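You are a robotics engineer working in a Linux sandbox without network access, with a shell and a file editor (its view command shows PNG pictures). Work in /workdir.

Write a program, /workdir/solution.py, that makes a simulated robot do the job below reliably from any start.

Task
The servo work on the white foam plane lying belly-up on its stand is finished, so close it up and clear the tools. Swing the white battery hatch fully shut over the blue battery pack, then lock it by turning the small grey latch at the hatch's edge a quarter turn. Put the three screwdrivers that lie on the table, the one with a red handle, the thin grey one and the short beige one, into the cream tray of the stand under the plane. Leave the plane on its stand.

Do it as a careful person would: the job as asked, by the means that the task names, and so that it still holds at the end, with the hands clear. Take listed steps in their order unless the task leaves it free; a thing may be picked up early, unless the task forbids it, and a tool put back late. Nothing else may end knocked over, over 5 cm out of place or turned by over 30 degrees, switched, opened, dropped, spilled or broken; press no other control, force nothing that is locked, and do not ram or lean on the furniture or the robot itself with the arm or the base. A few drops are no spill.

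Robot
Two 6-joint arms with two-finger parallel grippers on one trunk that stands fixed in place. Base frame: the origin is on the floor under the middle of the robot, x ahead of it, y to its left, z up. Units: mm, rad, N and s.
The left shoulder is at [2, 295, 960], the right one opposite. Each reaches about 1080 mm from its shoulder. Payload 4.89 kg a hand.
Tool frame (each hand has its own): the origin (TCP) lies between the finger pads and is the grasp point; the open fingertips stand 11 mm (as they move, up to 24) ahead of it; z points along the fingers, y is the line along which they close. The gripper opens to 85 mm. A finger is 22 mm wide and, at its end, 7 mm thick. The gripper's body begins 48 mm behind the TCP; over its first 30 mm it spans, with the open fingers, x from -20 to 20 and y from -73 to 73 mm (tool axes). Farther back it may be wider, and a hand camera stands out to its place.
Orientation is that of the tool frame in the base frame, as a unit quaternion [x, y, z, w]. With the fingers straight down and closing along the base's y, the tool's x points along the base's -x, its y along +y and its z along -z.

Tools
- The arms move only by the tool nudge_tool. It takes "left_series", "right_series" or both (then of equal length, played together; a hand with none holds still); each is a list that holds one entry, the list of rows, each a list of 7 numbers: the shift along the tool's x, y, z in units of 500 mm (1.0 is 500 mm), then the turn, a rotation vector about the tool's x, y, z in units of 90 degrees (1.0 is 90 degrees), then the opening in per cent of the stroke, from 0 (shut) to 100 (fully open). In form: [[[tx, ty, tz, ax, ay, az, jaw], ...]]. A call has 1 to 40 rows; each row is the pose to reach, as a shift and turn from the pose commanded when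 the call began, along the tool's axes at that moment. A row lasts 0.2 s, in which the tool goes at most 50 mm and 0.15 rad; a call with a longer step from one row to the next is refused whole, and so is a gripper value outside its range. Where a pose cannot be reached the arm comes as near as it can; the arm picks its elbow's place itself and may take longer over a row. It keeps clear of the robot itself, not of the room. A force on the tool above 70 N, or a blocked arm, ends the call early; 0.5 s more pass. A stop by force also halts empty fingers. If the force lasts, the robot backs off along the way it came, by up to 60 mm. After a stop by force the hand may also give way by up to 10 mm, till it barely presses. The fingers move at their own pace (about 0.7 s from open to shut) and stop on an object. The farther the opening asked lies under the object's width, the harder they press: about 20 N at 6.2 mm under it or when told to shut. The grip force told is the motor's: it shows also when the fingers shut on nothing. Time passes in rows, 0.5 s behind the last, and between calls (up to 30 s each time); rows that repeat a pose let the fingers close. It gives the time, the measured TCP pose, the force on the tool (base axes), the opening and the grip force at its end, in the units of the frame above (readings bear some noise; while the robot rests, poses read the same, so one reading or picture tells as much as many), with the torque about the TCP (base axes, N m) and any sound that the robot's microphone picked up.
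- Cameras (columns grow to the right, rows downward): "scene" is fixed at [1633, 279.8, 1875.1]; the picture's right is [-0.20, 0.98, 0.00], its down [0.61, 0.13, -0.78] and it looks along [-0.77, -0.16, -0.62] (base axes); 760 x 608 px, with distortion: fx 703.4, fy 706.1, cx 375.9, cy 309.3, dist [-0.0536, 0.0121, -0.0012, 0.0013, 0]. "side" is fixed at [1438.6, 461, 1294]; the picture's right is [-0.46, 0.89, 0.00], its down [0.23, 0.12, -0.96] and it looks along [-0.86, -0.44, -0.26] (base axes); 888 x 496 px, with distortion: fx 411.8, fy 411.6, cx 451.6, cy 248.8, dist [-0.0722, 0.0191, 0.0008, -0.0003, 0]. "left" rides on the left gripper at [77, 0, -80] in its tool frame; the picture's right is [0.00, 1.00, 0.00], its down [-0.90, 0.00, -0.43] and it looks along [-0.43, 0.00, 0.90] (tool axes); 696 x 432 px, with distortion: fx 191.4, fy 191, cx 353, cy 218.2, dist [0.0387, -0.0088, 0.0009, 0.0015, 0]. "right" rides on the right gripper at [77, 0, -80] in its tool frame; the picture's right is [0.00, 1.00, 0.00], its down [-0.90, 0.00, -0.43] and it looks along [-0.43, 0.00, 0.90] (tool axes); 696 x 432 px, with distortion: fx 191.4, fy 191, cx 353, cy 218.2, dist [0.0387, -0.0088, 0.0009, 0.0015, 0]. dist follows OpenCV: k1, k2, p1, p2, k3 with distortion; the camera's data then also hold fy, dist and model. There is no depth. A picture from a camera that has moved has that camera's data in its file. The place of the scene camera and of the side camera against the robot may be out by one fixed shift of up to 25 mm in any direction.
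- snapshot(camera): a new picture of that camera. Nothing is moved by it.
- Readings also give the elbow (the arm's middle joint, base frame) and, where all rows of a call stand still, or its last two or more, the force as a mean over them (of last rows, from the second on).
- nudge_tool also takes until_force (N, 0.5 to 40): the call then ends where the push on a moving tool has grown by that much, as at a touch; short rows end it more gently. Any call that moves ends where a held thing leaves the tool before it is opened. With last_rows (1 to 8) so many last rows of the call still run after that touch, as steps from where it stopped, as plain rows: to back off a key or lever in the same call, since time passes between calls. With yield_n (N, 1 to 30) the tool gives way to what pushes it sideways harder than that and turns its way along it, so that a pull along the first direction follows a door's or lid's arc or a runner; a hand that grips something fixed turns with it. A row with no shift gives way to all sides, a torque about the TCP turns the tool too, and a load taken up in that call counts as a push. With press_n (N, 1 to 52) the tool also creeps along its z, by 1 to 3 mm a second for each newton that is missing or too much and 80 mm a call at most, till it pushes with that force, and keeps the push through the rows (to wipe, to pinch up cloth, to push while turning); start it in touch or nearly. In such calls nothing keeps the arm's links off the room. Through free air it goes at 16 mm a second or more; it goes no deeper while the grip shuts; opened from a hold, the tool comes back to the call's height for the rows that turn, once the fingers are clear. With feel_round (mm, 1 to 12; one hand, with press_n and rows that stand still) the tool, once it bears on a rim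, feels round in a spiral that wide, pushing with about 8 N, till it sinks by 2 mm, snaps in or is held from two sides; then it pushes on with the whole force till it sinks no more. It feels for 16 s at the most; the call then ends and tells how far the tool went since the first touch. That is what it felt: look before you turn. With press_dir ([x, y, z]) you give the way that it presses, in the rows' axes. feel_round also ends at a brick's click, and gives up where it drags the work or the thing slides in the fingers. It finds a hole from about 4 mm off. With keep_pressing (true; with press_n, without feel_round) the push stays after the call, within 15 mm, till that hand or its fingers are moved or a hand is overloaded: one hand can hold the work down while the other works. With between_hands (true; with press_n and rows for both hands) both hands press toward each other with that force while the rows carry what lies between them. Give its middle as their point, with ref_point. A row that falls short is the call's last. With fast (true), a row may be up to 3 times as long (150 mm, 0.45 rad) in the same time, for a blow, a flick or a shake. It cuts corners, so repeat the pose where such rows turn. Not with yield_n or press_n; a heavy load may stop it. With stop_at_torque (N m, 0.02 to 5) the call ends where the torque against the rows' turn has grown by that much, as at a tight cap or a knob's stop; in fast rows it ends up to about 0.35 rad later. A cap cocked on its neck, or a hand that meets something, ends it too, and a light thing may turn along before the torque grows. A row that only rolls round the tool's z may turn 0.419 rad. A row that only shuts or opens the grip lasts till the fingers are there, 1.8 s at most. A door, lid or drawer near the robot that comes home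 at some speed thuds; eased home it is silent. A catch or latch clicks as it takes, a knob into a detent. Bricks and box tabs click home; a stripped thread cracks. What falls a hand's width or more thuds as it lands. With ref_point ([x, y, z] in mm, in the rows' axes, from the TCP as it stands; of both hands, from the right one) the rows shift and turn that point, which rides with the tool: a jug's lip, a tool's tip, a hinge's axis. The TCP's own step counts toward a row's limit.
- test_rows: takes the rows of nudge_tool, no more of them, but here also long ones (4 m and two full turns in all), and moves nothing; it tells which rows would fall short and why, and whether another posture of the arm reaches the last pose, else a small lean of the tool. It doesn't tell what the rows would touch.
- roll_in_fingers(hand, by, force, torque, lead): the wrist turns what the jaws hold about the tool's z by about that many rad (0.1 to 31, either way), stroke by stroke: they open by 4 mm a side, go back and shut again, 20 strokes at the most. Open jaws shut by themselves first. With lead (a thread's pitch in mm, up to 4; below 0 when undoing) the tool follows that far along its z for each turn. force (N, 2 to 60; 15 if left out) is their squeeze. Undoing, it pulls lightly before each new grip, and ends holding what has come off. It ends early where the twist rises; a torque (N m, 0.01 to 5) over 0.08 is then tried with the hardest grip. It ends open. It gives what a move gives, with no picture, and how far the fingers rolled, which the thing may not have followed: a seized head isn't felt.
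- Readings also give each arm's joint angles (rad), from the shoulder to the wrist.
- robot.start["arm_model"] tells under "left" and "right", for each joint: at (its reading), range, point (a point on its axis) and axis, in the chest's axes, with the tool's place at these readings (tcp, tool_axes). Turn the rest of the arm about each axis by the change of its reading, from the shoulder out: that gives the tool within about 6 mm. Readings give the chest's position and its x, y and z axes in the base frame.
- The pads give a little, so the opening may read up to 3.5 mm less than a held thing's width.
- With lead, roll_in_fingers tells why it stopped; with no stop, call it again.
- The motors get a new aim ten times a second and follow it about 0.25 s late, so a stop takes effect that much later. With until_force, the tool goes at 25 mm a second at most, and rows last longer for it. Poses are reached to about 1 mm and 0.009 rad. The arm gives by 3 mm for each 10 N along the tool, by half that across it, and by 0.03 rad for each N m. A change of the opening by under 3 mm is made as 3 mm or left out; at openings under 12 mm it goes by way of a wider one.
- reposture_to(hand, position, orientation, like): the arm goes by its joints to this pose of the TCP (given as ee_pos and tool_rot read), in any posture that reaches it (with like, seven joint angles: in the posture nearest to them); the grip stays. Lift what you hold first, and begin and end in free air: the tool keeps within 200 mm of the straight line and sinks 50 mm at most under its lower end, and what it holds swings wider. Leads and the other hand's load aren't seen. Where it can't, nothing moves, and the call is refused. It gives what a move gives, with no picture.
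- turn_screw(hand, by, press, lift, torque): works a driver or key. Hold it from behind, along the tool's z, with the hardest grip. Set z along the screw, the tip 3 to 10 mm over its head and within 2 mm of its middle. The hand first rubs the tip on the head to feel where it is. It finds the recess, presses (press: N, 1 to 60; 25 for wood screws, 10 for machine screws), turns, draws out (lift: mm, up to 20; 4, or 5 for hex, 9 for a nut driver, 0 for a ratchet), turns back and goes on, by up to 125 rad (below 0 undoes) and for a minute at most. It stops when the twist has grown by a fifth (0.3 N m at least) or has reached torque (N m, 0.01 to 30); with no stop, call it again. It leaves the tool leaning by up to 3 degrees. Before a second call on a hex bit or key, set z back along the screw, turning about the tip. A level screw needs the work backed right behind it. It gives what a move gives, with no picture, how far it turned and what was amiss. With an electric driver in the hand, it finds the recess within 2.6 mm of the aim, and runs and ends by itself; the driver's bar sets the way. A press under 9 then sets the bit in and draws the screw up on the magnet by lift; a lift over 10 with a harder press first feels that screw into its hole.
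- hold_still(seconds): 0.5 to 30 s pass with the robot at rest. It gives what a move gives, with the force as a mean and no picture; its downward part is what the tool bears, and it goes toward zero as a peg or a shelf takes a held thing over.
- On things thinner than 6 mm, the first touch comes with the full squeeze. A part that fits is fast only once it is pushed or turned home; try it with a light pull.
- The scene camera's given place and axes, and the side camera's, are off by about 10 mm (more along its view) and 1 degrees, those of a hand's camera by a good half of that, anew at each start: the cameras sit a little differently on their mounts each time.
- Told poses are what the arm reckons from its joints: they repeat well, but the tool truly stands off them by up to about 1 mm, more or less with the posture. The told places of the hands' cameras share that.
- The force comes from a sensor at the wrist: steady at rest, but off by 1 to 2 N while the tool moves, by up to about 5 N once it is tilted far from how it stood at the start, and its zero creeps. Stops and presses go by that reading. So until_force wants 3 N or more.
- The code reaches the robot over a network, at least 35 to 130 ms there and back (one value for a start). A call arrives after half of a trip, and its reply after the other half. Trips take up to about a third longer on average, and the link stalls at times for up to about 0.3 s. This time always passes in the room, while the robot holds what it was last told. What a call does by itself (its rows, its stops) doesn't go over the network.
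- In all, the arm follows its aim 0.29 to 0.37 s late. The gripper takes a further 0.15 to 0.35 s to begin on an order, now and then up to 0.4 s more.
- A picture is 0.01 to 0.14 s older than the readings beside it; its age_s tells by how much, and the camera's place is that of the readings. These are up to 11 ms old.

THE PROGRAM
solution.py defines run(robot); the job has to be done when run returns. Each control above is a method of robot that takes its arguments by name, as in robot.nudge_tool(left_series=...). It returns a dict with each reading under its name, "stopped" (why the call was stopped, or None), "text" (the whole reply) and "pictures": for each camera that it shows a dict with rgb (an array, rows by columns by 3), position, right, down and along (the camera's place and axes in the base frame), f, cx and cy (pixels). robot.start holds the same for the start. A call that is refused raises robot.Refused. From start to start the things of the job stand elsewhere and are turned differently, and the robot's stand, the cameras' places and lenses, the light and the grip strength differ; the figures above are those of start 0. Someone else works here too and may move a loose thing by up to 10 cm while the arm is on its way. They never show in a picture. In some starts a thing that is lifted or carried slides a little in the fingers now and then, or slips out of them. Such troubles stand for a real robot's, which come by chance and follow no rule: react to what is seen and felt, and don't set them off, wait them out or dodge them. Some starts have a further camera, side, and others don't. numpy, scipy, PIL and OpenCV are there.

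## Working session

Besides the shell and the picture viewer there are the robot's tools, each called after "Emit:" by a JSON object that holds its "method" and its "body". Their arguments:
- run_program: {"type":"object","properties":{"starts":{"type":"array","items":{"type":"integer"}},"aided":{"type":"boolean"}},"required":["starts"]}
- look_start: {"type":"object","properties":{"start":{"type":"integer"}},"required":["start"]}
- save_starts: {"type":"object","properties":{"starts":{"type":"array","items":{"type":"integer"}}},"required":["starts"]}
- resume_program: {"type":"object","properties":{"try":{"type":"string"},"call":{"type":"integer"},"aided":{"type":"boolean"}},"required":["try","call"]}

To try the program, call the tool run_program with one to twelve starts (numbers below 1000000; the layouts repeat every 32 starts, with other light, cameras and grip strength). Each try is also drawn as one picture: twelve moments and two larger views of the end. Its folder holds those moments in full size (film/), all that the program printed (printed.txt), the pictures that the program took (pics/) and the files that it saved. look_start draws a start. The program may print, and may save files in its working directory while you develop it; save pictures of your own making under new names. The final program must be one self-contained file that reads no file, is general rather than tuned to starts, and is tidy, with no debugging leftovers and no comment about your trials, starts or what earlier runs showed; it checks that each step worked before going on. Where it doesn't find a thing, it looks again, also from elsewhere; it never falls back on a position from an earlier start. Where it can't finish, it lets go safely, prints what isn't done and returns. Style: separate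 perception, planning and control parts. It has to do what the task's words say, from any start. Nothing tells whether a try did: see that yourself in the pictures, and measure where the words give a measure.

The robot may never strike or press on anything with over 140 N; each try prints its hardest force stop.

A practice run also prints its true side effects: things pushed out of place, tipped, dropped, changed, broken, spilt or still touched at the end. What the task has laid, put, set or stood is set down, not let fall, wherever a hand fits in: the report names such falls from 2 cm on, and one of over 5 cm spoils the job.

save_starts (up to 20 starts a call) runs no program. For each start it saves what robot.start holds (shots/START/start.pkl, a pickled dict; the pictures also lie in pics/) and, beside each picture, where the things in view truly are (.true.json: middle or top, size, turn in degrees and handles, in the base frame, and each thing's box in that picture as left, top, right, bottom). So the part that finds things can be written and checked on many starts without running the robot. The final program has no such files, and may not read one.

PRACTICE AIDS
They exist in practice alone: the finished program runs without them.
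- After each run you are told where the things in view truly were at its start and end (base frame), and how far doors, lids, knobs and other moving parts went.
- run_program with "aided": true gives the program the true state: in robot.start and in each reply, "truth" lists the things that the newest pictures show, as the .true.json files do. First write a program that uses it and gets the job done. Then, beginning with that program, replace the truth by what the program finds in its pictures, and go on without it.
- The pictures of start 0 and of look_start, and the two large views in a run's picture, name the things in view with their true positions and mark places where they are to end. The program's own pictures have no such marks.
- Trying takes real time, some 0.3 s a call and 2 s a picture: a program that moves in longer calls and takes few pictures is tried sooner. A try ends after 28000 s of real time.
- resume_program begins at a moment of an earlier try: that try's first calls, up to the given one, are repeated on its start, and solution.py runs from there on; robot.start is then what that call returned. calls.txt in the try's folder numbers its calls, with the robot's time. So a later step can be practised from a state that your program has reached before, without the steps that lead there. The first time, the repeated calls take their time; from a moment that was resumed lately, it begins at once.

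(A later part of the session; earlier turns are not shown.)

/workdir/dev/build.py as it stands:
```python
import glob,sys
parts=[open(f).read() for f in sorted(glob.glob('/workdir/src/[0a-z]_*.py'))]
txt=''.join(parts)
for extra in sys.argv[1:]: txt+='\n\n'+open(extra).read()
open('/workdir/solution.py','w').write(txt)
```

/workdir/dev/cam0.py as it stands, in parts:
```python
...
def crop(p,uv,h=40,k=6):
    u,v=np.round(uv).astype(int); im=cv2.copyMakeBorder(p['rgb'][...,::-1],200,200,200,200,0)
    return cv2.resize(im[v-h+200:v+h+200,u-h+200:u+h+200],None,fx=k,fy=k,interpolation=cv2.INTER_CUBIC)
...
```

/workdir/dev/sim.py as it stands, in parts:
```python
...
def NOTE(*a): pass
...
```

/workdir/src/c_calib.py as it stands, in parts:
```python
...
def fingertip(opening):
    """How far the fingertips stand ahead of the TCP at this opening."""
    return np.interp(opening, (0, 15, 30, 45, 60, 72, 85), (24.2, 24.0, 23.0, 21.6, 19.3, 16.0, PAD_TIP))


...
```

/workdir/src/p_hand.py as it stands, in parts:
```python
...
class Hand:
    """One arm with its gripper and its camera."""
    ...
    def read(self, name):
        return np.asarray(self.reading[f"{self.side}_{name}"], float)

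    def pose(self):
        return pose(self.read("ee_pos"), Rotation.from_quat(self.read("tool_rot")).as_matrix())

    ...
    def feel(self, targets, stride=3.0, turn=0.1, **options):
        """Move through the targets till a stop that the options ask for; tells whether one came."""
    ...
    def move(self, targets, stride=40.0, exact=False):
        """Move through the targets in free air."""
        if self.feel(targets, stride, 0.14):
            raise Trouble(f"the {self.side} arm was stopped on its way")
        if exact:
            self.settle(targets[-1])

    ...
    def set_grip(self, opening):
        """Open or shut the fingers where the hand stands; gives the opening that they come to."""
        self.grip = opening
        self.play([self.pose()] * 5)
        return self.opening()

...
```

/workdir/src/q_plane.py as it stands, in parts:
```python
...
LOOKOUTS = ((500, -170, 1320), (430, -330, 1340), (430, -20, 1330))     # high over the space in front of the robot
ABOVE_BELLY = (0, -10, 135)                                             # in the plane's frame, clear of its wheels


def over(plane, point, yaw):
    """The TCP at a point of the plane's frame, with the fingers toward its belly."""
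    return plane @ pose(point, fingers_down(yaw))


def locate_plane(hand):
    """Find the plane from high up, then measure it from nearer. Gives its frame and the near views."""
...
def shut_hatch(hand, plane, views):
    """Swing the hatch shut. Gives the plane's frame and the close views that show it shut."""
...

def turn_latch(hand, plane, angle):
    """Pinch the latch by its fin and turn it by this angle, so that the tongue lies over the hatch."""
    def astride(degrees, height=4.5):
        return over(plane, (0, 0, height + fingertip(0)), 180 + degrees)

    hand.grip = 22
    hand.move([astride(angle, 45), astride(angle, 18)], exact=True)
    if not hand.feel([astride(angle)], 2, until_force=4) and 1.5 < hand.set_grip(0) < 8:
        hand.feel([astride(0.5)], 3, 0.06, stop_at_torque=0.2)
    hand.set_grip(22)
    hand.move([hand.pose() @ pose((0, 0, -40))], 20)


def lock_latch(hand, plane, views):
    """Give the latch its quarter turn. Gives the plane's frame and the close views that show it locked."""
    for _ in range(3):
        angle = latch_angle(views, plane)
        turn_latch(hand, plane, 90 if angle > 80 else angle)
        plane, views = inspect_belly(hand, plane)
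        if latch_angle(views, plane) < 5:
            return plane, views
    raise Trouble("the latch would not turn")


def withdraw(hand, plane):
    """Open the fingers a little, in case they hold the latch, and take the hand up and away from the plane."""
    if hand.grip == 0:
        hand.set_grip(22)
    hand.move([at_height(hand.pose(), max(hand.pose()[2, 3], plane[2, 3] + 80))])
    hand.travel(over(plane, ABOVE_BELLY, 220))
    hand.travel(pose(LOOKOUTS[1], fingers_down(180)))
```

View /tmp/l527.png

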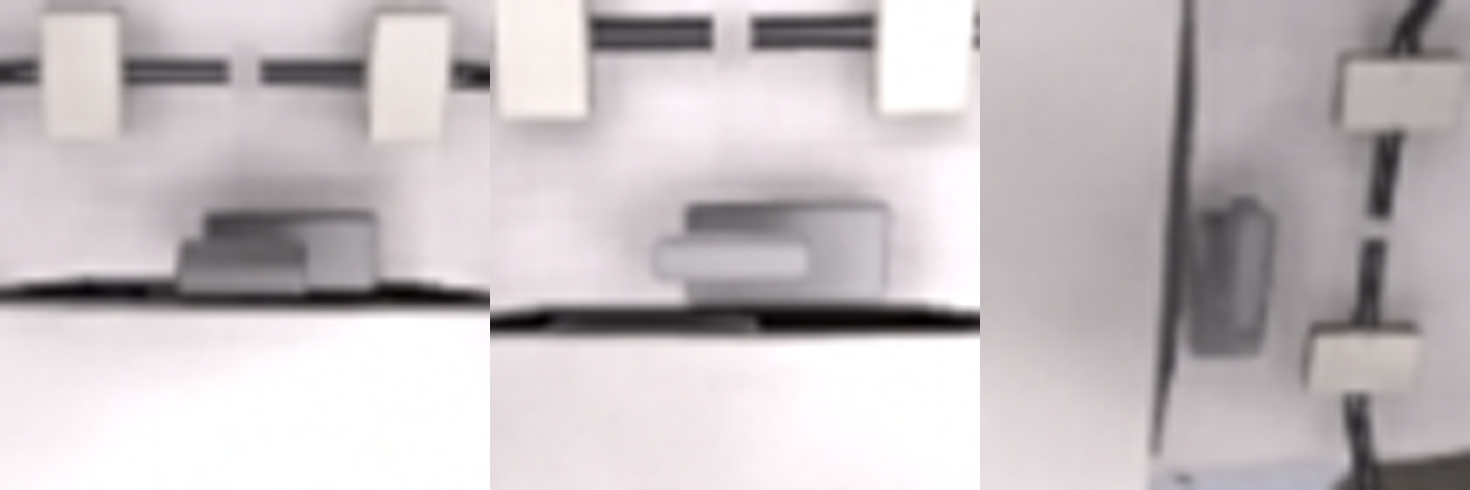

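```bash
cd /workdir && cat > dev/latchscan.py <<'E'
def run(robot):
    hand=Hand(robot,'right')
    plane,views=locate_plane(hand)
    plane,views=shut_hatch(hand,plane,views); print('plane',plane[:3,3])
    def astride(degrees, height): return over(plane, (0, 0, height + fingertip(0)), 180 + degrees)
    hand.grip=22
    hand.move([astride(90, 45), astride(90, 18)], exact=True)
    for h in (14,13,12,11,10,8,6,5,4,3):
        hand.move([astride(90,h)],2,exact=True)
        w=hand.set_grip(0); print(h,np.round((np.linalg.inv(plane)@hand.pose())[2,3]-fingertip(0),1),'z',hand.pose()[2,3],'width',w); hand.set_grip(22)
    withdraw(hand,plane)
E
python3 dev/build.py dev/latchscan.py
```

```text
(no output)
```

Emit:
{"method": "run_program", "body": {"starts": [527,546], "aided": true}}

```text
start 527: the program ran to its end; ended at 117 s after 69 calls; force stops 0; side effects: none; picture: runs/021_start527/film.png
truly, at the start (base frame, mm): battery hatch middle [721.0, -140.0, 1166.0], turned to 80.0 degrees (shut 0.0, open 165.0); hatch latch middle [650.0, -86.0, 1131.0], turned to 90.0 degrees (shut 0.0, open 90.0); flat screwdriver middle [779.0, 285.0, 770.0], turned -34.0 degrees; parts tray middle [741.0, -72.0, 797.0], turned 168.0 degrees; fine screwdriver middle [716.0, 232.0, 768.0], turned 135.0 degrees; pocket screwdriver middle [640.0, 166.0, 766.0], turned 135.0 degrees; elevator link adjuster middle [246.0, -55.0, 1092.0], turned to 360.0 degrees (shut 0.0, open 1080.0); left main wheel middle [603.0, -210.0, 1194.0], turned to -0.2 degrees (shut 0.0, open 360.0); elevator middle [209.0, -11.0, 1068.0], turned to 3.0 degrees (shut 0.0, open 30.0); rudder link adjuster middle [255.0, 10.0, 1033.0], turned to -360.0 degrees (shut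 0.0, open 1080.0); right main wheel middle [646.0, 38.0, 1200.0], turned to -0.2 degrees (shut 0.0, open 360.0); foam trainer plane middle [589.0, -76.0, 1037.0], turned 170.0 degrees; battery strap middle [692.0, -115.0, 1086.0], its own corners [[696.0, -130.0, 1064.0], [680.0, -127.0, 1065.0], [688.0, -88.0, 1090.0], [704.0, -91.0, 1089.0]], 79% lying open; rudder middle [181.0, -3.0, 976.0], turned to -3.0 degrees (shut 0.0, open 35.0); hook-and-loop tab middle [698.0, -79.0, 1087.0], turned 170.0 degrees; battery pack middle [694.0, -108.0, 1074.0], turned 170.0 degrees
truly, at the end (base frame, mm): battery hatch middle [727.0, -102.0, 1121.0], turned to -0.0 degrees (shut 0.0, open 165.0); hatch latch middle [651.0, -88.0, 1131.0], turned to 89.5 degrees (shut 0.0, open 90.0); flat screwdriver middle [779.0, 285.0, 770.0], turned -34.0 degrees; parts tray middle [742.0, -72.0, 797.0], turned 168.0 degrees; fine screwdriver middle [716.0, 232.0, 768.0], turned 135.0 degrees; pocket screwdriver middle [640.0, 166.0, 766.0], turned 135.0 degrees; left main wheel middle [604.0, -213.0, 1190.0], turned to -0.0 degrees (shut 0.0, open 360.0); elevator link adjuster middle [247.0, -57.0, 1091.0], turned to 360.0 degrees (shut 0.0, open 1080.0); elevator middle [210.0, -11.0, 1067.0], turned to 3.4 degrees (shut 0.0, open 30.0); rudder link adjuster middle [256.0, 10.0, 1034.0], turned to -360.0 degrees (shut 0.0, open 1080.0); right main wheel middle [647.0, 35.0, 1202.0], turned to 0.0 degrees (shut 0.0, open 360.0); foam trainer plane middle [590.0, -76.0, 1037.0], turned 170.0 degrees; rudder middle [183.0, -1.0, 976.0], turned to -3.0 degrees (shut 0.0, open 35.0)
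truly, parts that move: battery hatch turns from 0 (shut) to 165 (open) degrees: 80 at the start, -0 to 80 on the way, -0 at the end; hatch latch turns from 0 (shut) to 90 (open) degrees: 90 at the start, 88.4 to 90 on the way, 89.5 at the end; elevator link adjuster turns from 0 (shut) to 1080 (open) degrees: 360 at the start, 360 to 360 on the way, 360 at the end; left main wheel turns from 0 (shut) to 360 (open) degrees: -0.2 at the start, -0.2 to -0 on the way, -0 at the end; elevator turns from 0 (shut) to 30 (open) degrees: 3 at the start, 3 to 3.4 on the way, 3.4 at the end; rudder link adjuster turns from 0 (shut) to 1080 (open) degrees: -360 at the start, -360 to -360 on the way, -360 at the end; right main wheel turns from 0 (shut) to 360 (open) degrees: -0.2 at the start, -0.2 to -0 on the way, 0 at the end; rudder turns from 0 (shut) to 35 (open) degrees: -3 at the start, -3 to -3 on the way, -3 at the end
plane [ 650.98366934  -89.52316831 1125.24846066]
14 14.0 z 1163.4 width 0.0
13 12.2 z 1161.6 width 4.0
12 12.5 z 1161.9 width 4.0
11 11.2 z 1160.6 width 4.0
10 9.3 z 1158.7 width 4.0
8 8.4 z 1157.8 width 4.0
6 6.0 z 1155.4 width 4.0
5 5.5 z 1154.9 width 4.0
4 3.6 z 1153.0 width 10.1
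3 2.5 z 1151.9 width 10.1

start 546: the program ran to its end; ended at 122 s after 67 calls; force stops 0; side effects: none; picture: runs/021_start546/film.png
truly, at the start (base frame, mm): battery hatch middle [721.0, -140.0, 1166.0], turned to 80.0 degrees (shut 0.0, open 165.0); hatch latch middle [650.0, -86.0, 1131.0], turned to 90.0 degrees (shut 0.0, open 90.0); flat screwdriver middle [823.0, 315.0, 770.0], turned -37.0 degrees; parts tray middle [741.0, -72.0, 797.0], turned 168.0 degrees; fine screwdriver middle [716.0, 232.0, 768.0], turned 135.0 degrees; pocket screwdriver middle [640.0, 166.0, 766.0], turned 135.0 degrees; left main wheel middle [603.0, -210.0, 1194.0], turned to -0.2 degrees (shut 0.0, open 360.0); elevator link adjuster middle [246.0, -55.0, 1092.0], turned to 360.0 degrees (shut 0.0, open 1080.0); right main wheel middle [646.0, 38.0, 1200.0], turned to -0.2 degrees (shut 0.0, open 360.0); elevator middle [209.0, -11.0, 1068.0], turned to 3.0 degrees (shut 0.0, open 30.0); rudder link adjuster middle [255.0, 10.0, 1033.0], turned to -360.0 degrees (shut 0.0, open 1080.0); rudder middle [181.0, -3.0, 976.0], turned to -3.0 degrees (shut 0.0, open 35.0); foam trainer plane middle [589.0, -76.0, 1037.0], turned 170.0 degrees; battery strap middle [692.0, -115.0, 1086.0], its own corners [[696.0, -130.0, 1064.0], [680.0, -127.0, 1065.0], [688.0, -88.0, 1090.0], [704.0, -91.0, 1089.0]], 79% lying open; battery pack middle [694.0, -108.0, 1074.0], turned 170.0 degrees
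truly, at the end (base frame, mm): battery hatch middle [726.0, -101.0, 1121.0], turned to -0.0 degrees (shut 0.0, open 165.0); hatch latch middle [650.0, -87.0, 1131.0], turned to 89.5 degrees (shut 0.0, open 90.0); flat screwdriver middle [823.0, 315.0, 770.0], turned -37.0 degrees; parts tray middle [741.0, -72.0, 797.0], turned 168.0 degrees; fine screwdriver middle [716.0, 232.0, 768.0], turned 135.0 degrees; pocket screwdriver middle [640.0, 166.0, 766.0], turned 135.0 degrees; left main wheel middle [602.0, -212.0, 1191.0], turned to 0.0 degrees (shut 0.0, open 360.0); elevator link adjuster middle [246.0, -56.0, 1091.0], turned to 360.0 degrees (shut 0.0, open 1080.0); right main wheel middle [646.0, 36.0, 1201.0], turned to 0.1 degrees (shut 0.0, open 360.0); elevator middle [208.0, -11.0, 1068.0], turned to 3.4 degrees (shut 0.0, open 30.0); rudder link adjuster middle [254.0, 10.0, 1034.0], turned to -360.0 degrees (shut 0.0, open 1080.0); rudder middle [181.0, -1.0, 976.0], turned to -3.0 degrees (shut 0.0, open 35.0); foam trainer plane middle [589.0, -76.0, 1037.0], turned 170.0 degrees
truly, parts that move: battery hatch turns from 0 (shut) to 165 (open) degrees: 80 at the start, -0 to 80 on the way, -0 at the end; hatch latch turns from 0 (shut) to 90 (open) degrees: 90 at the start, 89.4 to 90 on the way, 89.5 at the end; left main wheel turns from 0 (shut) to 360 (open) degrees: -0.2 at the start, -0.2 to -0 on the way, 0 at the end; elevator link adjuster turns from 0 (shut) to 1080 (open) degrees: 360 at the start, 360 to 360 on the way, 360 at the end; right main wheel turns from 0 (shut) to 360 (open) degrees: -0.2 at the start, -0.2 to 0.1 on the way, 0.1 at the end; elevator turns from 0 (shut) to 30 (open) degrees: 3 at the start, 3 to 3.4 on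 the way, 3.4 at the end; rudder link adjuster turns from 0 (shut) to 1080 (open) degrees: -360 at the start, -360 to -360 on the way, -360 at the end; rudder turns from 0 (shut) to 35 (open) degrees: -3 at the start, -3 to -3 on the way, -3 at the end
plane [ 648.97063447  -88.80992755 1125.10250769]
14 14.0 z 1163.3 width 0.0
13 13.1 z 1162.4 width 0.0
12 11.3 z 1160.5 width 4.0
11 10.8 z 1160.0 width 4.0
10 10.0 z 1159.3 width 4.0
8 7.7 z 1156.9 width 4.0
6 5.9 z 1155.2 width 4.0
5 4.9 z 1154.1 width 4.0
4 4.2 z 1153.5 width 4.0
3 3.1 z 1152.4 width 9.2
```

```bash
cd /workdir && python3 - <<'E'
p='src/q_plane.py'; s=open(p).read()
a=s.index('def turn_latch'); b=s.index('def lock_latch')
s=s[:a]+'''def turn_latch(hand, plane, angle):
    """Pinch the latch by its fin and turn it by this angle, so that the tongue lies over the hatch.

    A pinch that is too wide has caught the flat tongue under the fin; one that shuts has passed over the fin.
    """
    def astride(degrees, above):
        return over(plane, (0, 0, above + fingertip(0)), 180 + degrees)

    height, hand.grip = FIN_HEIGHT, 22
    hand.move([astride(angle, 45), astride(angle, 20)], exact=True)
    for _ in range(3):
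        if hand.feel([astride(angle, height)], 2, until_force=4):
            break
        excess = hand.set_grip(0) - FIN_WIDTH
        if abs(excess) < 3:
            hand.feel([astride(0.5, height)], 3, 0.06, stop_at_torque=0.2)
            break
        hand.set_grip(22)
        height += 3 * np.sign(excess)
    hand.set_grip(22)
    hand.move([hand.pose() @ pose((0, 0, -40))], 20)


'''+s[b:]
s=s.replace('''# in the plane's frame, clear of its wheels
''','''# in the plane's frame, clear of its wheels
FIN_HEIGHT, FIN_WIDTH = 7.5, 4.0                                        # the latch's fin, where it is pinched
''')
open(p,'w').write(s)
E
cat src/r_tools.py
```

```text
# ======================================================================== control: clearing the screwdrivers away
# Places to look from: a point and the hand's yaw, in the tray's frame.

SURVEY = (((-40, 300, 250), 90), ((-60, 330, 170), 180), ((-60, 300, 150), 135), ((-50, 250, 140), 90))
FARTHER = (((60, 420, 200), 180), ((60, 420, 200), 90), ((-60, 480, 200), 135), ((-120, 300, 120), 180))
INTO_TRAY = (((-50, 200, 110), 90), ((-30, 170, 70), 90))


class Bench:
    """The left hand's work at the tray, with what it knows of the tray and the table."""

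    def __init__(self, hand, plane):
        self.hand, self.plane, self.views, self.neighbours = hand, plane, [], []
        self.to_stow = list(LANES)
        under = levelled(plane) @ pose((26, 30, -310))
        self.set_tray(under @ pose((60, 0, 0)))
        for places in (SURVEY, FARTHER):
            self.look_from(places)
            self.views = hand.calibrate()
            tray, fit = find_tray(self.views, under, (126, 60, 20))
            if hand.calibrated and fit > 0.3:
                self.set_tray(tray)
                return
        raise Trouble("the tray was not found")

    def set_tray(self, tray):
        """Take this as the tray's frame, and tell the hand what to keep clear of."""
        self.tray = tray
        self.hand.obstacles = np.vstack([plane_bulk(self.plane), tray_bulk(tray)])
        self.hand.yard = apply(tray, (*YARD, 0))[:2]

    def look_from(self, places):
        """Views from those of the places that the hand can get to."""
        self.hand.grip, views = STROKE, []
        for point, yaw in places:
            way = self.hand.way_to(self.tray @ pose(point, fingers_down(yaw)))
            if way is not None:
                self.hand.move(way)
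                views.append(self.hand.look())
        return views

    def survey(self, places):
        """Look the table over anew, and follow the tray if it has been moved."""
        self.views = self.look_from(places)
        if len(self.views) > 2:
            tray, fit = find_tray(self.views, self.tray, (108, 108, 0))
            if fit > 0.45 and np.linalg.norm(tray[:3, 3] - self.tray[:3, 3]) > 8:
                self.set_tray(tray)

    def take_stock(self):
        """Look the table over, and note which screwdrivers still lie on it."""
        self.survey(SURVEY[::-1])
        self.to_stow = list(find_screwdrivers(LANES, self.views, self.tray))

    def search(self, tool):
        """Where the screwdriver lies on the table: by the last views, else by new ones from more and more places."""
        tools = [tool] + [other for other in self.to_stow if other != tool]
        found = find_screwdrivers(tools, self.views, self.tray)
        for places in (SURVEY[::-1], FARTHER):
            if tool not in found:
                self.survey(places)
                found = find_screwdrivers(tools, self.views, self.tray)
        self.neighbours = [screwdriver_bulk(other, frame) for other, frame in found.items() if other != tool]
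        return found.get(tool)

    def in_tray(self, tool):
        """Look into the tray, if need be from a second place; tells whether the screwdriver lies there."""
        return any(shows_in_tray(tool, view, self.tray) for place in INTO_TRAY for view in self.look_from([place]))

    def approach(self, tool, lying, shunned):
        """Get over the screwdriver, following it if it has been moved. Gives the plan for it, or None if it is gone."""
        hand = self.hand
        hand.grip = STROKE
        for _ in range(4):
            transfer = plan_transfer(hand.arm, tool, lying, self.tray, hand.obstacles, self.neighbours, shunned)
            if transfer is None:
                raise Trouble("the arm has no room to take it")
            hand.travel(pose((0, 0, HOVER)) @ lying @ transfer.grasp)
            x, y, _ = apply(np.linalg.inv(self.tray), lying[:3, 3])
            views, far = ([hand.look(), *self.views], 30) if leans(lying) else ([hand.look()], 160)
            seen = find_screwdriver(tool, views, self.tray, ((x - far, x + far), (y - far, y + far)), leans(lying))
            if seen is None:
                return None
            shift = np.linalg.norm(apply(seen, (60, 0, 0)) - apply(lying, (60, 0, 0)))
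            if shift < 10 and seen[:3, 0] @ lying[:3, 0] > 0.98:
                return transfer._replace(lying=seen)
            lying = seen
        return None

    def holds(self, transfer):
        """Whether the shut fingers stand as far apart as the screwdriver is thick."""
        return self.hand.grip == 0 and max(transfer.hold.width - 5, 1) < self.hand.opening() < transfer.hold.width + 5

    def reach_down(self, transfer):
        """Go down astride the screwdriver, to the table if it lies flat; tells whether the fingers have got there."""
        hand, aim = self.hand, transfer.lying @ transfer.grasp
        hand.set_grip(transfer.hold.opening)
        hand.move([aim @ pose((0, 0, -45))], 15, exact=True)
        if leans(transfer.lying):
            hand.feel([aim], 2.5, until_force=4)
            return (np.linalg.inv(aim) @ hand.pose())[2, 3] > -6
        felt = hand.feel([aim @ pose((0, 0, 12))], 2.5, until_force=4)
        depth = (np.linalg.inv(aim) @ hand.pose())[2, 3] - 3
        if not felt or depth < -5.5:
            return False
        self.set_tray(pose((0, 0, depth * aim[2, 2])) @ self.tray)
        hand.move([aim @ pose((0, 0, depth))])
        return True

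    def carry(self, transfer, place):
        """Carry the screwdriver low, by way of the yard, to over the place; tells whether it is still held."""
        hand, goal = self.hand, over_place(transfer, place)
        way = plan_carry(hand.arm, hand.joints(), hand.pose(), goal, hand.obstacles, hand.yard)
        if way is None:
            raise Trouble("the arm has no free way with it")
        for leg, stride in ((way[:1], 12), (way[1:-1], 15), (way[-1:], 25)):
            stopped = hand.feel(leg, stride, 0.14)
            if not self.holds(transfer):
                return False
            if stopped:
                raise Trouble("the arm was stopped while carrying it")
        hand.settle(goal)
        return self.holds(transfer)

    def lower(self, transfer, place):
        """Lower the screwdriver till it meets something; tells whether that is what it is to lie on."""
        hand, aim = self.hand, place @ transfer.grasp
        felt = hand.feel([pose((0, 0, -10)) @ aim], 2, until_force=3.5)
        return felt and hand.pose()[2, 3] - aim[2, 3] < 16

    def let_go(self):
        """Open the fingers just enough, draw them up and take the hand to the yard."""
        hand = self.hand
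        if hand.grip == 0 and hand.opening() > 1:
            hand.set_grip(hand.opening() + 5)
        hand.rise(max(self.tray[2, 3] + CARRY + 8 + fingertip(0) - hand.pose()[2, 3], 10), 12)
        here = hand.pose()
        leads = ([pose((*hand.yard, here[2, 3] + 25), turned("z", swing) @ here[:3, :3])] for swing in (0, 25, -25))
        hand.move(roomiest(hand.arm, hand.joints(), here, list(leads), hand.obstacles) or [here])

    def move_over(self, transfer):
        """Grip the screwdriver and lay it in the tray or, if it does not go in, back; tells whether it went in."""
        self.hand.set_grip(0)
        if self.holds(transfer) and self.carry(transfer, transfer.place) and self.lower(transfer, transfer.place):
            return True
        if self.holds(transfer) and self.carry(transfer, transfer.lying):
            self.lower(transfer, transfer.lying)
        return False

    def stow(self, tool):
        """Put the screwdriver into the tray, taking it anew if it has been moved or has slipped from the fingers."""
        shunned = []
        for _ in range(8):
            lying = self.search(tool)
            if lying is None:
                if self.in_tray(tool):
                    break
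                raise Trouble("it was not found")
            transfer = self.approach(tool, lying, shunned)
            if transfer is not None:
                down = self.reach_down(transfer)
                laid = down and self.move_over(transfer)
                self.let_go()
                if laid and self.in_tray(tool):
                    break
                if not down:
                    shunned.append(transfer.hold)
            self.views = []
        else:
            raise Trouble("it could not be held")
        self.to_stow.remove(tool)

    def back_out(self):
        """After trouble: set down what the fingers hold, where they are, and take the hand up."""
        hand = self.hand
        if hand.grip == 0 and hand.opening() > 1:
            hand.feel([at_height(hand.pose(), self.tray[2, 3] + TABLE)], 2, until_force=3.5)
        self.let_go()


# ======================================================================== the job

def attempt(undone, what, step, *arguments):
    """Run a step and give its result; if it fails, note what is not done and give None."""
    try:
        return step(*arguments)
    except Trouble as trouble:
        undone.append(f"{what}: {trouble}")
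        return None


def close_up(hand, undone):
    """Shut and lock the hatch. Gives the plane's frame, or None if the plane was not found."""
    located = attempt(undone, "shutting and locking the hatch", locate_plane, hand)
    if located is None:
        return None
    shut = attempt(undone, "shutting and locking the hatch", shut_hatch, hand, *located)
    locked = shut and attempt(undone, "locking the hatch", lock_latch, hand, *shut)
    plane, _ = locked or shut or located
    attempt(undone, "taking the right hand away", withdraw, hand, plane)
    return plane


def clear_tools(hand, plane, undone):
    """Put each screwdriver into the tray; then look the table over, and see to any that still lies there."""
    bench = attempt(undone, "putting the screwdrivers into the tray", Bench, hand, plane)
    if bench is None:
        return
    troubles = {}
    for _ in range(2):
        for tool in list(bench.to_stow):
            troubles[tool] = []
            attempt(troubles[tool], f"putting the {tool.name} into the tray", bench.stow, tool)
            if troubles[tool]:
                attempt(troubles[tool], "letting go", bench.back_out)
        attempt(undone, "looking the table over", bench.take_stock)
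        if not bench.to_stow:
            break
    for tool, lines in troubles.items():
        if lines or tool in bench.to_stow:
            undone += lines or [f"putting the {tool.name} into the tray: it still lies on the table"]


def run(robot):
    """Do the job, and print what is not done."""
    undone = []
    plane = close_up(Hand(robot, "right"), undone)
    if plane is None:
        undone.append("putting the screwdrivers into the tray: the stand was not found")
    else:
        clear_tools(Hand(robot, "left"), plane, undone)
    for line in undone:
        print("Not done:", line)
    if not undone:
        print("The hatch is shut and locked, and the three screwdrivers lie in the tray.")
```

```bash
cd /workdir && sed -n '/^def part_scores/,$p' src/e_table.py; cat src/l_plan.py
```

```text
def part_scores(tool, parts, views, frames, reach):
    """For each part and frame, how clearly the part shows in those views that have it in sight."""
    scores = []
    for part in parts:
        full = 0.7 * tool.warmth if part.channel == "warmth" else 0.05
        shown = np.tanh(np.array([part.contrasts(view, frames, reach, 0.8) for view in views]) / full)
        scores.append(np.nansum(shown, axis=(0, 2)) / np.maximum(np.isfinite(shown).sum(axis=(0, 2)), len(part.points)))
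    return np.array(scores)


def warm_spots(views, level, extent):
    """Places on a level frame, within the extent and off the tray, that are warmer in colour than their surround."""
    xs, ys = (np.arange(*span, 3.0) for span in extent)
    rows = level @ pose([(0, y, 0) for y in ys])
    maps = np.array([view.sample("warmth", 1.0, rows, [(x, 0, 0) for x in xs]) for view in views])
    seen = np.isfinite(maps).sum(axis=0)
    warmth = np.where(seen > 0, np.nansum(maps, axis=0) / np.maximum(seen, 1), 9).astype(np.float32)
    above = cv2.morphologyEx(warmth, cv2.MORPH_TOPHAT, cv2.getStructuringElement(cv2.MORPH_ELLIPSE, (11, 11)))
    j, i = np.nonzero(cv2.erode(np.where(seen > 0, above, 0), np.ones((3, 3))) > 0.04)
    spots = np.column_stack([xs[i], ys[j], np.zeros(len(i))])
    return spots[(np.abs(spots[:, :2]) > TRAY_HALF).any(axis=1)]


def has_colour(tool, views, frames, end):
    """For each frame, whether it has the colour of this screwdriver's handle, with even cloth round it up to end."""
    def warmth(points):
        return np.ma.masked_invalid(np.hstack([view.sample("warmth", 1.0, frames, points) for view in views]))

    along = np.linspace(tool.butt + 6, tool.neck - 18, 5)
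    stripes = [np.ma.median(warmth([(x, y * tool.radius, 0) for x in along]), axis=1) for y in (-0.5, 0, 0.5)]
    handle = np.ma.stack(stripes).max(axis=0)                       # a highlight may run along one of the stripes
    around = warmth([(x, side * (tool.radius + 8), 0) for x in np.linspace(tool.butt, end, 8) for side in (1, -1)])
    cloth = np.ma.median(around, axis=1)
    even = (np.abs(around - cloth[:, None]) < 0.07).mean(axis=1) > 0.6
    share = (handle - cloth) / tool.warmth
    return (even & (share > 0.4) & (share < 1.8)).filled(False)


def resting_frames(tool, views, tray, extent, slope):
    """Frames that a screwdriver may have with its tip raised by slope (degrees) and its lower end on the table."""
    rise = -np.sin(np.radians(slope)) * (tool.butt if slope >= 0 else tool.tip)
    level = tray @ pose((0, 0, TABLE + tool.radius - 0.5 + rise))
    turns = np.array([pose(rotation=turned("zy", yaw, -slope)) for yaw in range(0, 360, 10)])
    return (level @ pose(warm_spots(views, level, extent))[:, None] @ turns).reshape(-1, 4, 4)


def find_screwdriver(tool, views, tray, extent, leaning=False):
    """The screwdriver's frame if it lies on the table, within the extent in the tray's x and y, else None.

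    One that is leaning, on the tray or on something else, takes views from several places.
    """
    if not views:
        return None
    if leaning:
        slopes, end, spread = (-15, 15, 30, 45), tool.neck, (3, 2, 4, 0, 5, 4)
    else:
        slopes, end, spread = (0,), tool.tip, (3, 2, 0, 0, 0, 4)
    frames = np.vstack([resting_frames(tool, views, tray, extent, slope) for slope in slopes])
    if len(frames):
        frames = frames[in_batches(lambda batch: has_colour(tool, views, batch, end), frames)]
    if not len(frames):
        return None
    parts = screwdriver_parts(tool)
    rough = in_batches(lambda batch: part_scores(tool, parts[:4], views, batch, 4).mean(axis=0), frames)
    best, found = 0.33, None
    for _ in range(8):
        frame = frames[rough.argmax()]
        near = np.linalg.norm(frames[:, :3, 3] - frame[:3, 3], axis=1) < 25
        rough[near & (frames[:, :3, 0] @ frame[:3, 0] > 0.9)] = -1
        frame, _ = climb(lambda f: part_scores(tool, parts, views, f, 2.5).mean(axis=0), frame, spread, 9, 80)
        *handle, root, shaft = part_scores(tool, parts, views, frame[None], 3)[:, 0]
        weakest = min(*handle, 0.8 * max(root, shaft))
        if weakest > best and has_colour(tool, views, frame[None], end)[0]:
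            best, found = weakest, frame
    return found


def leans(frame):
    """Whether a screwdriver with this frame has one end off the table."""
    return abs(frame[2, 0]) > 1e-3


def find_screwdrivers(tools, views, tray):
    """Those of the screwdrivers that the views show on the table or leaning by the tray, with their frames."""
    found = {}
    for (extent, leaning), tool in itertools.product(((WHOLE_TABLE, False), (BY_THE_TRAY, True)), tools):
        frame = None if tool in found else find_screwdriver(tool, views, tray, extent, leaning)
        if frame is None or leaning and any(np.linalg.norm(frame[:2, 3] - seen[:2, 3]) < 25 for seen in found.values()):
            continue
        found[tool] = frame
    return found


def shows_in_tray(tool, view, tray):
    """Whether the screwdriver lies within the tray: a shaft and a handle darker than the floor, of the right tint."""
    def tints(frames, points):
        return np.stack([view.sample(channel, 1.5, frames, points) for channel in ("warmth", "pinkness")], axis=-1)

    def likeness(frames, points):
        misses = np.linalg.norm(tints(frames, points) - cream - tool.tint, axis=-1) / np.linalg.norm(tool.tint)
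        return np.nan_to_num(np.exp(-misses ** 2 / 0.7)).mean(axis=1)

    def darkness(frames):
        floor = np.maximum(*(view.sample("light", 0.7, frames, rod + (0, y, 0)) for y in (-6, 6))).mean(axis=1)
        flanks = np.maximum(*(view.sample("light", 0.7, frames, handle + (0, y * tool.radius, 0)) for y in (-0.7, 0.7)))
        return np.nan_to_num(np.tanh((floor - flanks.mean(axis=1)) / 0.08))

    def score(frames):
        ends = apply(np.linalg.inv(tray) @ frames, [(tool.butt + 5, 0, 0), (tool.tip - 5, 0, 0)])
        within = (np.abs(ends[..., :2]) < TRAY_HALF).all(axis=(1, 2))
        signs = likeness(frames, handle), darkness(frames), shaft.score([view], frames, 2, 0.7, 0.12)
        return within * np.min(signs, axis=0)

    handle = np.linspace((tool.butt + 8, 0, 0), (tool.neck - 12, 0, 0), 8)
    rod = np.linspace((tool.neck + 5, 0, 0), (tool.tip - 8, 0, 0), 2)
    shaft = Outline().line(*rod, (0, 1.8, 0), 12)
    places = tray @ pose(list(itertools.product(range(-98, 99, 2), range(-140, 141, 5), [TRAY_FLOOR + tool.radius])))
    cream = np.nanmedian(tints(places, handle[:1]), axis=(0, 1))
    places = places[np.argsort(-likeness(places, [(-3, 0, 0), (3, 0, 0), (0, -3, 0), (0, 3, 0)]))[:200]]
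    frames = (places[:, None] @ displaced([(0, 0, 0, 0, 0, yaw) for yaw in range(0, 360, 3)])).reshape(-1, 4, 4)
    _, fit = climb(score, frames[in_batches(score, frames).argmax()], (3, 1, 0, 0, 0, 1), 6, 80)
    return fit > 0.63


# ======================================================================== planning: ways, grasps and places

WIDE_BERTH, LEAST_BERTH = 18.0, 2.0                 # more room than the first is no gain; less than the second won't do
LANES = {BEIGE: -49.0, GREY: -24.5, RED: -74.5}     # x of each one's place in the tray, in the order of filling
YARD = np.array([-60.0, 280.0])                     # in the tray's frame: where the hand has room to turn
HOVER = 85.0                                        # the hand takes its last look from this far over a grasp
CARRY = 16.0                                        # a carried screwdriver passes this far over the tray's rim

# Where along the screwdriver it is held, how thick it is there, and the fingers' opening on the way down.
Hold = namedtuple("Hold", "along width opening")
# The screwdriver's frame on the table, its hold, the TCP in its frame, and its frame in the tray.
Transfer = namedtuple("Transfer", "lying hold grasp place")


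def steps_between(start, end, stride, turn):
    """Poses from start (left out) to end, at most stride (mm) and turn (rad) apart."""
    shift = end[:3, 3] - start[:3, 3]
    twist = Rotation.from_matrix(start[:3, :3].T @ end[:3, :3]).as_rotvec()
    count = int(max(np.linalg.norm(shift) / stride, np.linalg.norm(twist) / turn)) + 1
    shares = np.arange(1, count + 1)[:, None] / count
    return list(pose(start[:3, 3] + shares * shift, start[:3, :3] @ Rotation.from_rotvec(shares * twist).as_matrix()))


def at_height(frame, height):
    return pose((*frame[:2, 3], height), frame[:3, :3])


def room_along(arm, joints, waypoints, obstacles, needed=-np.inf):
    """The arm's least distance from the obstacles on a way; -inf if it is out of reach or leaves less than needed."""
    least = np.inf
    for start, end in zip(waypoints, waypoints[1:]):
        for step in steps_between(start, end, 30, 0.3):
            joints = arm.solve(step, joints)
            least = -np.inf if joints is None else min(least, arm.gaps(joints, obstacles).min())
            if least <= needed:
                return -np.inf
    return least


def roomiest(arm, joints, start, ways, obstacles):
    """The first of the ways that leaves as wide a berth as its two ends allow, else the one with most room, or None."""
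    ends = [arm.gaps(end, obstacles).min() - 1 for end in (joints, arm.reach(ways[0][-1])) if end is not None]
    berth, best, most = min(WIDE_BERTH, *ends), None, min(LEAST_BERTH, ends[0])
    for way in ways:
        room = room_along(arm, joints, [start] + way, obstacles, most)
        if room > most:
            best, most = way, room + 1
            if room >= berth:
                break
    return best


def both_ways_round(start, end):
    """Two ways from start to end: with the tool swung about the vertical by the short way, and by the long way."""
    turn, middle = wrapped(heading(end) - heading(start)), (start[:3, 3] + end[:3, 3]) / 2
    swings = turn, turn - np.copysign(360, turn)
    return [[pose(middle, turned("z", swing / 2) @ start[:3, :3]), end] for swing in swings]


def ways_by_yard(start, goal, yard):
    """Ways that make their turn in the yard, all but a little that keeps the wrist off the end of its range."""
    ways = []
    for early, late in itertools.product((0, 25, -25), repeat=2):
        arrive, leave = pose(yard, turned("z", early) @ start[:3, :3]), pose(yard, turned("z", late) @ goal[:3, :3])
        ways += [[arrive, *way, goal] for way in both_ways_round(arrive, leave)]
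    return ways


def plan_way(arm, joints, start, goal, obstacles, yard=None):
    """Waypoints through free air: straight on, else level and then down, else by way of the yard."""
    heights = sorted([start[2, 3], goal[2, 3]], reverse=True)
    high_start, high_goal = at_height(start, heights[0]), at_height(goal, heights[0])
    ways = both_ways_round(start, goal) + [[high_start, *way, goal] for way in both_ways_round(high_start, high_goal)]
    for height in heights if yard is not None else ():
        ways += ways_by_yard(start, goal, (*yard, height))
    return roomiest(arm, joints, start, ways, obstacles)


def plan_carry(arm, joints, start, goal, obstacles, yard):
    """Waypoints for a held screwdriver: straight up to the goal's height, then level by way of the yard."""
    lifted = at_height(start, goal[2, 3])
    ways = [[lifted, *way] for way in ways_by_yard(lifted, goal, (*yard, goal[2, 3]))]
    return roomiest(arm, joints, start, ways, obstacles)


def holds_of(tool):
    """Ways to hold a screwdriver, each with the room (mm) that it has to gain to be worth taking."""
    width = 2 * tool.radius
    holds = {Hold(along, width, width + spare): cost + abs(along) / 3
             for along in (0, 9, -9) for spare, cost in ((16, 0), (9, 4))}
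    holds[Hold(max(tool.tip - 35, tool.neck + 17), 3.5, 16)] = 14
    return holds


def grasp_of(tool, hold, side, pitch, roll):
    """The TCP in a screwdriver's frame: fingers astride it, with their lowest corner just off the table."""
    rotation = fingers_down(side, pitch, roll)
    corner = 9 * abs(rotation[2, 0]) + (hold.width / 2 + 6) * abs(rotation[2, 1])
    depth = (tool.radius - 2 - corner) / -rotation[2, 2] - fingertip(hold.width)
    return pose((hold.along, 0, 0)) @ pose(rotation[:, 2] * depth, rotation)


def place_of(tool, hold, tray, roll):
    """The screwdriver's frame in its lane, with the part that is held at the end that the plane leaves free."""
    yaw, overhang = (-90, hold.along - tool.butt) if hold.along < tool.neck else (90, tool.tip - hold.along)
    y = min(TRAY_HALF[1] - 14 - overhang, 104)
    return tray @ pose((LANES[tool], y, TRAY_FLOOR + tool.radius), turned("yz", -roll, yaw)) @ pose((-hold.along, 0, 0))


def over_place(transfer, place):
    """The TCP over a place, at the height at which the screwdriver passes over the tray's rim."""
    return at_height(place @ transfer.grasp, (transfer.place @ transfer.grasp)[2, 3] + CARRY - TRAY_FLOOR)


def plan_transfer(arm, tool, lying, tray, obstacles, neighbours, shunned=()):
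    """How to take the screwdriver and lay it in the tray with most room for the arm and the fingers, or None.

    Holds that have failed before are shunned: taken only if the others are much worse.
    """
    def room_at(target, rise):
        joints = arm.reach(target)
        if joints is None:
            return -np.inf
        return min(room_along(arm, joints, [target, target, pose((0, 0, rise)) @ target], obstacles), WIDE_BERTH)

    def passable(transfer):
        taken = lying @ transfer.grasp
        return (plan_way(arm, arm.reach(hub), hub, pose((0, 0, HOVER)) @ taken, obstacles, hub[:2, 3]) and
                plan_carry(arm, arm.reach(taken), taken, over_place(transfer, transfer.place), obstacles, hub[:2, 3]))

    hub = pose(apply(tray, (*YARD, HOVER)), fingers_down(180))
    if arm.reach(hub) is None:
        return None
    options = [(cost + 8 * shunned.count(hold) + 0.35 * abs(pitch) + 1.2 * abs(roll), hold, side, pitch, roll)
               for hold, cost in holds_of(tool).items()
               for side, pitch, roll in itertools.product((0, 180), range(-20, 31, 5), (0, -6, 6, -12, 12))]
    best, most, near_fingers = None, -np.inf, np.vstack([obstacles, *neighbours])
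    for cost, hold, side, pitch, roll in sorted(options):
        if WIDE_BERTH - cost <= most:
            break
        grasp = grasp_of(tool, hold, side, pitch, roll)
        picking = 4 * finger_room(lying @ grasp, hold.opening, near_fingers)
        if picking > max(LEAST_BERTH, most + cost):
            picking = min(picking, room_at(lying @ grasp, HOVER))
        for tilt in (0, 4, -4, 8):
            if picking > max(LEAST_BERTH, most + cost + 0.2 * abs(tilt)):
                transfer = Transfer(lying, hold, grasp, place_of(tool, hold, tray, tilt))
                room = min(picking, room_at(transfer.place @ grasp, CARRY - TRAY_FLOOR))
                if room > max(LEAST_BERTH, most + cost + 0.2 * abs(tilt)) and passable(transfer):
                    best, most = transfer, room - cost - 0.2 * abs(tilt)
    return best
```

```bash
cd /workdir && python3 dev/build.py && grep -c "ONCE\|NOTE\|truth" solution.py; awk 'length>120' solution.py | wc -l; python3 - <<'E'
from PIL import Image
import glob
for d in ('616','725'):
    fs=sorted(glob.glob(f'runs/019_start{d}/pics/*_left.png'))[1:]
    print(d,len(fs),[f.split('/')[-1][:3] for f in fs])
    W=Image.new('RGB',(348*6,216*((len(fs)+5)//6)))
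    for i,f in enumerate(fs): W.paste(Image.open(f).crop((150,20,550,290)).resize((348,216)),(348*(i%6),216*(i//6)))
    W.save(f'/tmp/m{d}.png')
E
```

```text
0
0
616 38 ['052', '055', '057', '059', '062', '083', '086', '102', '105', '107', '109', '112', '114', '116', '118', '121', '123', '136', '139', '141', '143', '145', '163', '165', '167', '169', '172', '174', '184', '186', '188', '191', '193', '210', '212', '214', '216', '218']
725 19 ['054', '057', '059', '061', '064', '077', '079', '081', '084', '087', '107', '110', '129', '131', '150', '152', '154', '156', '158']
```

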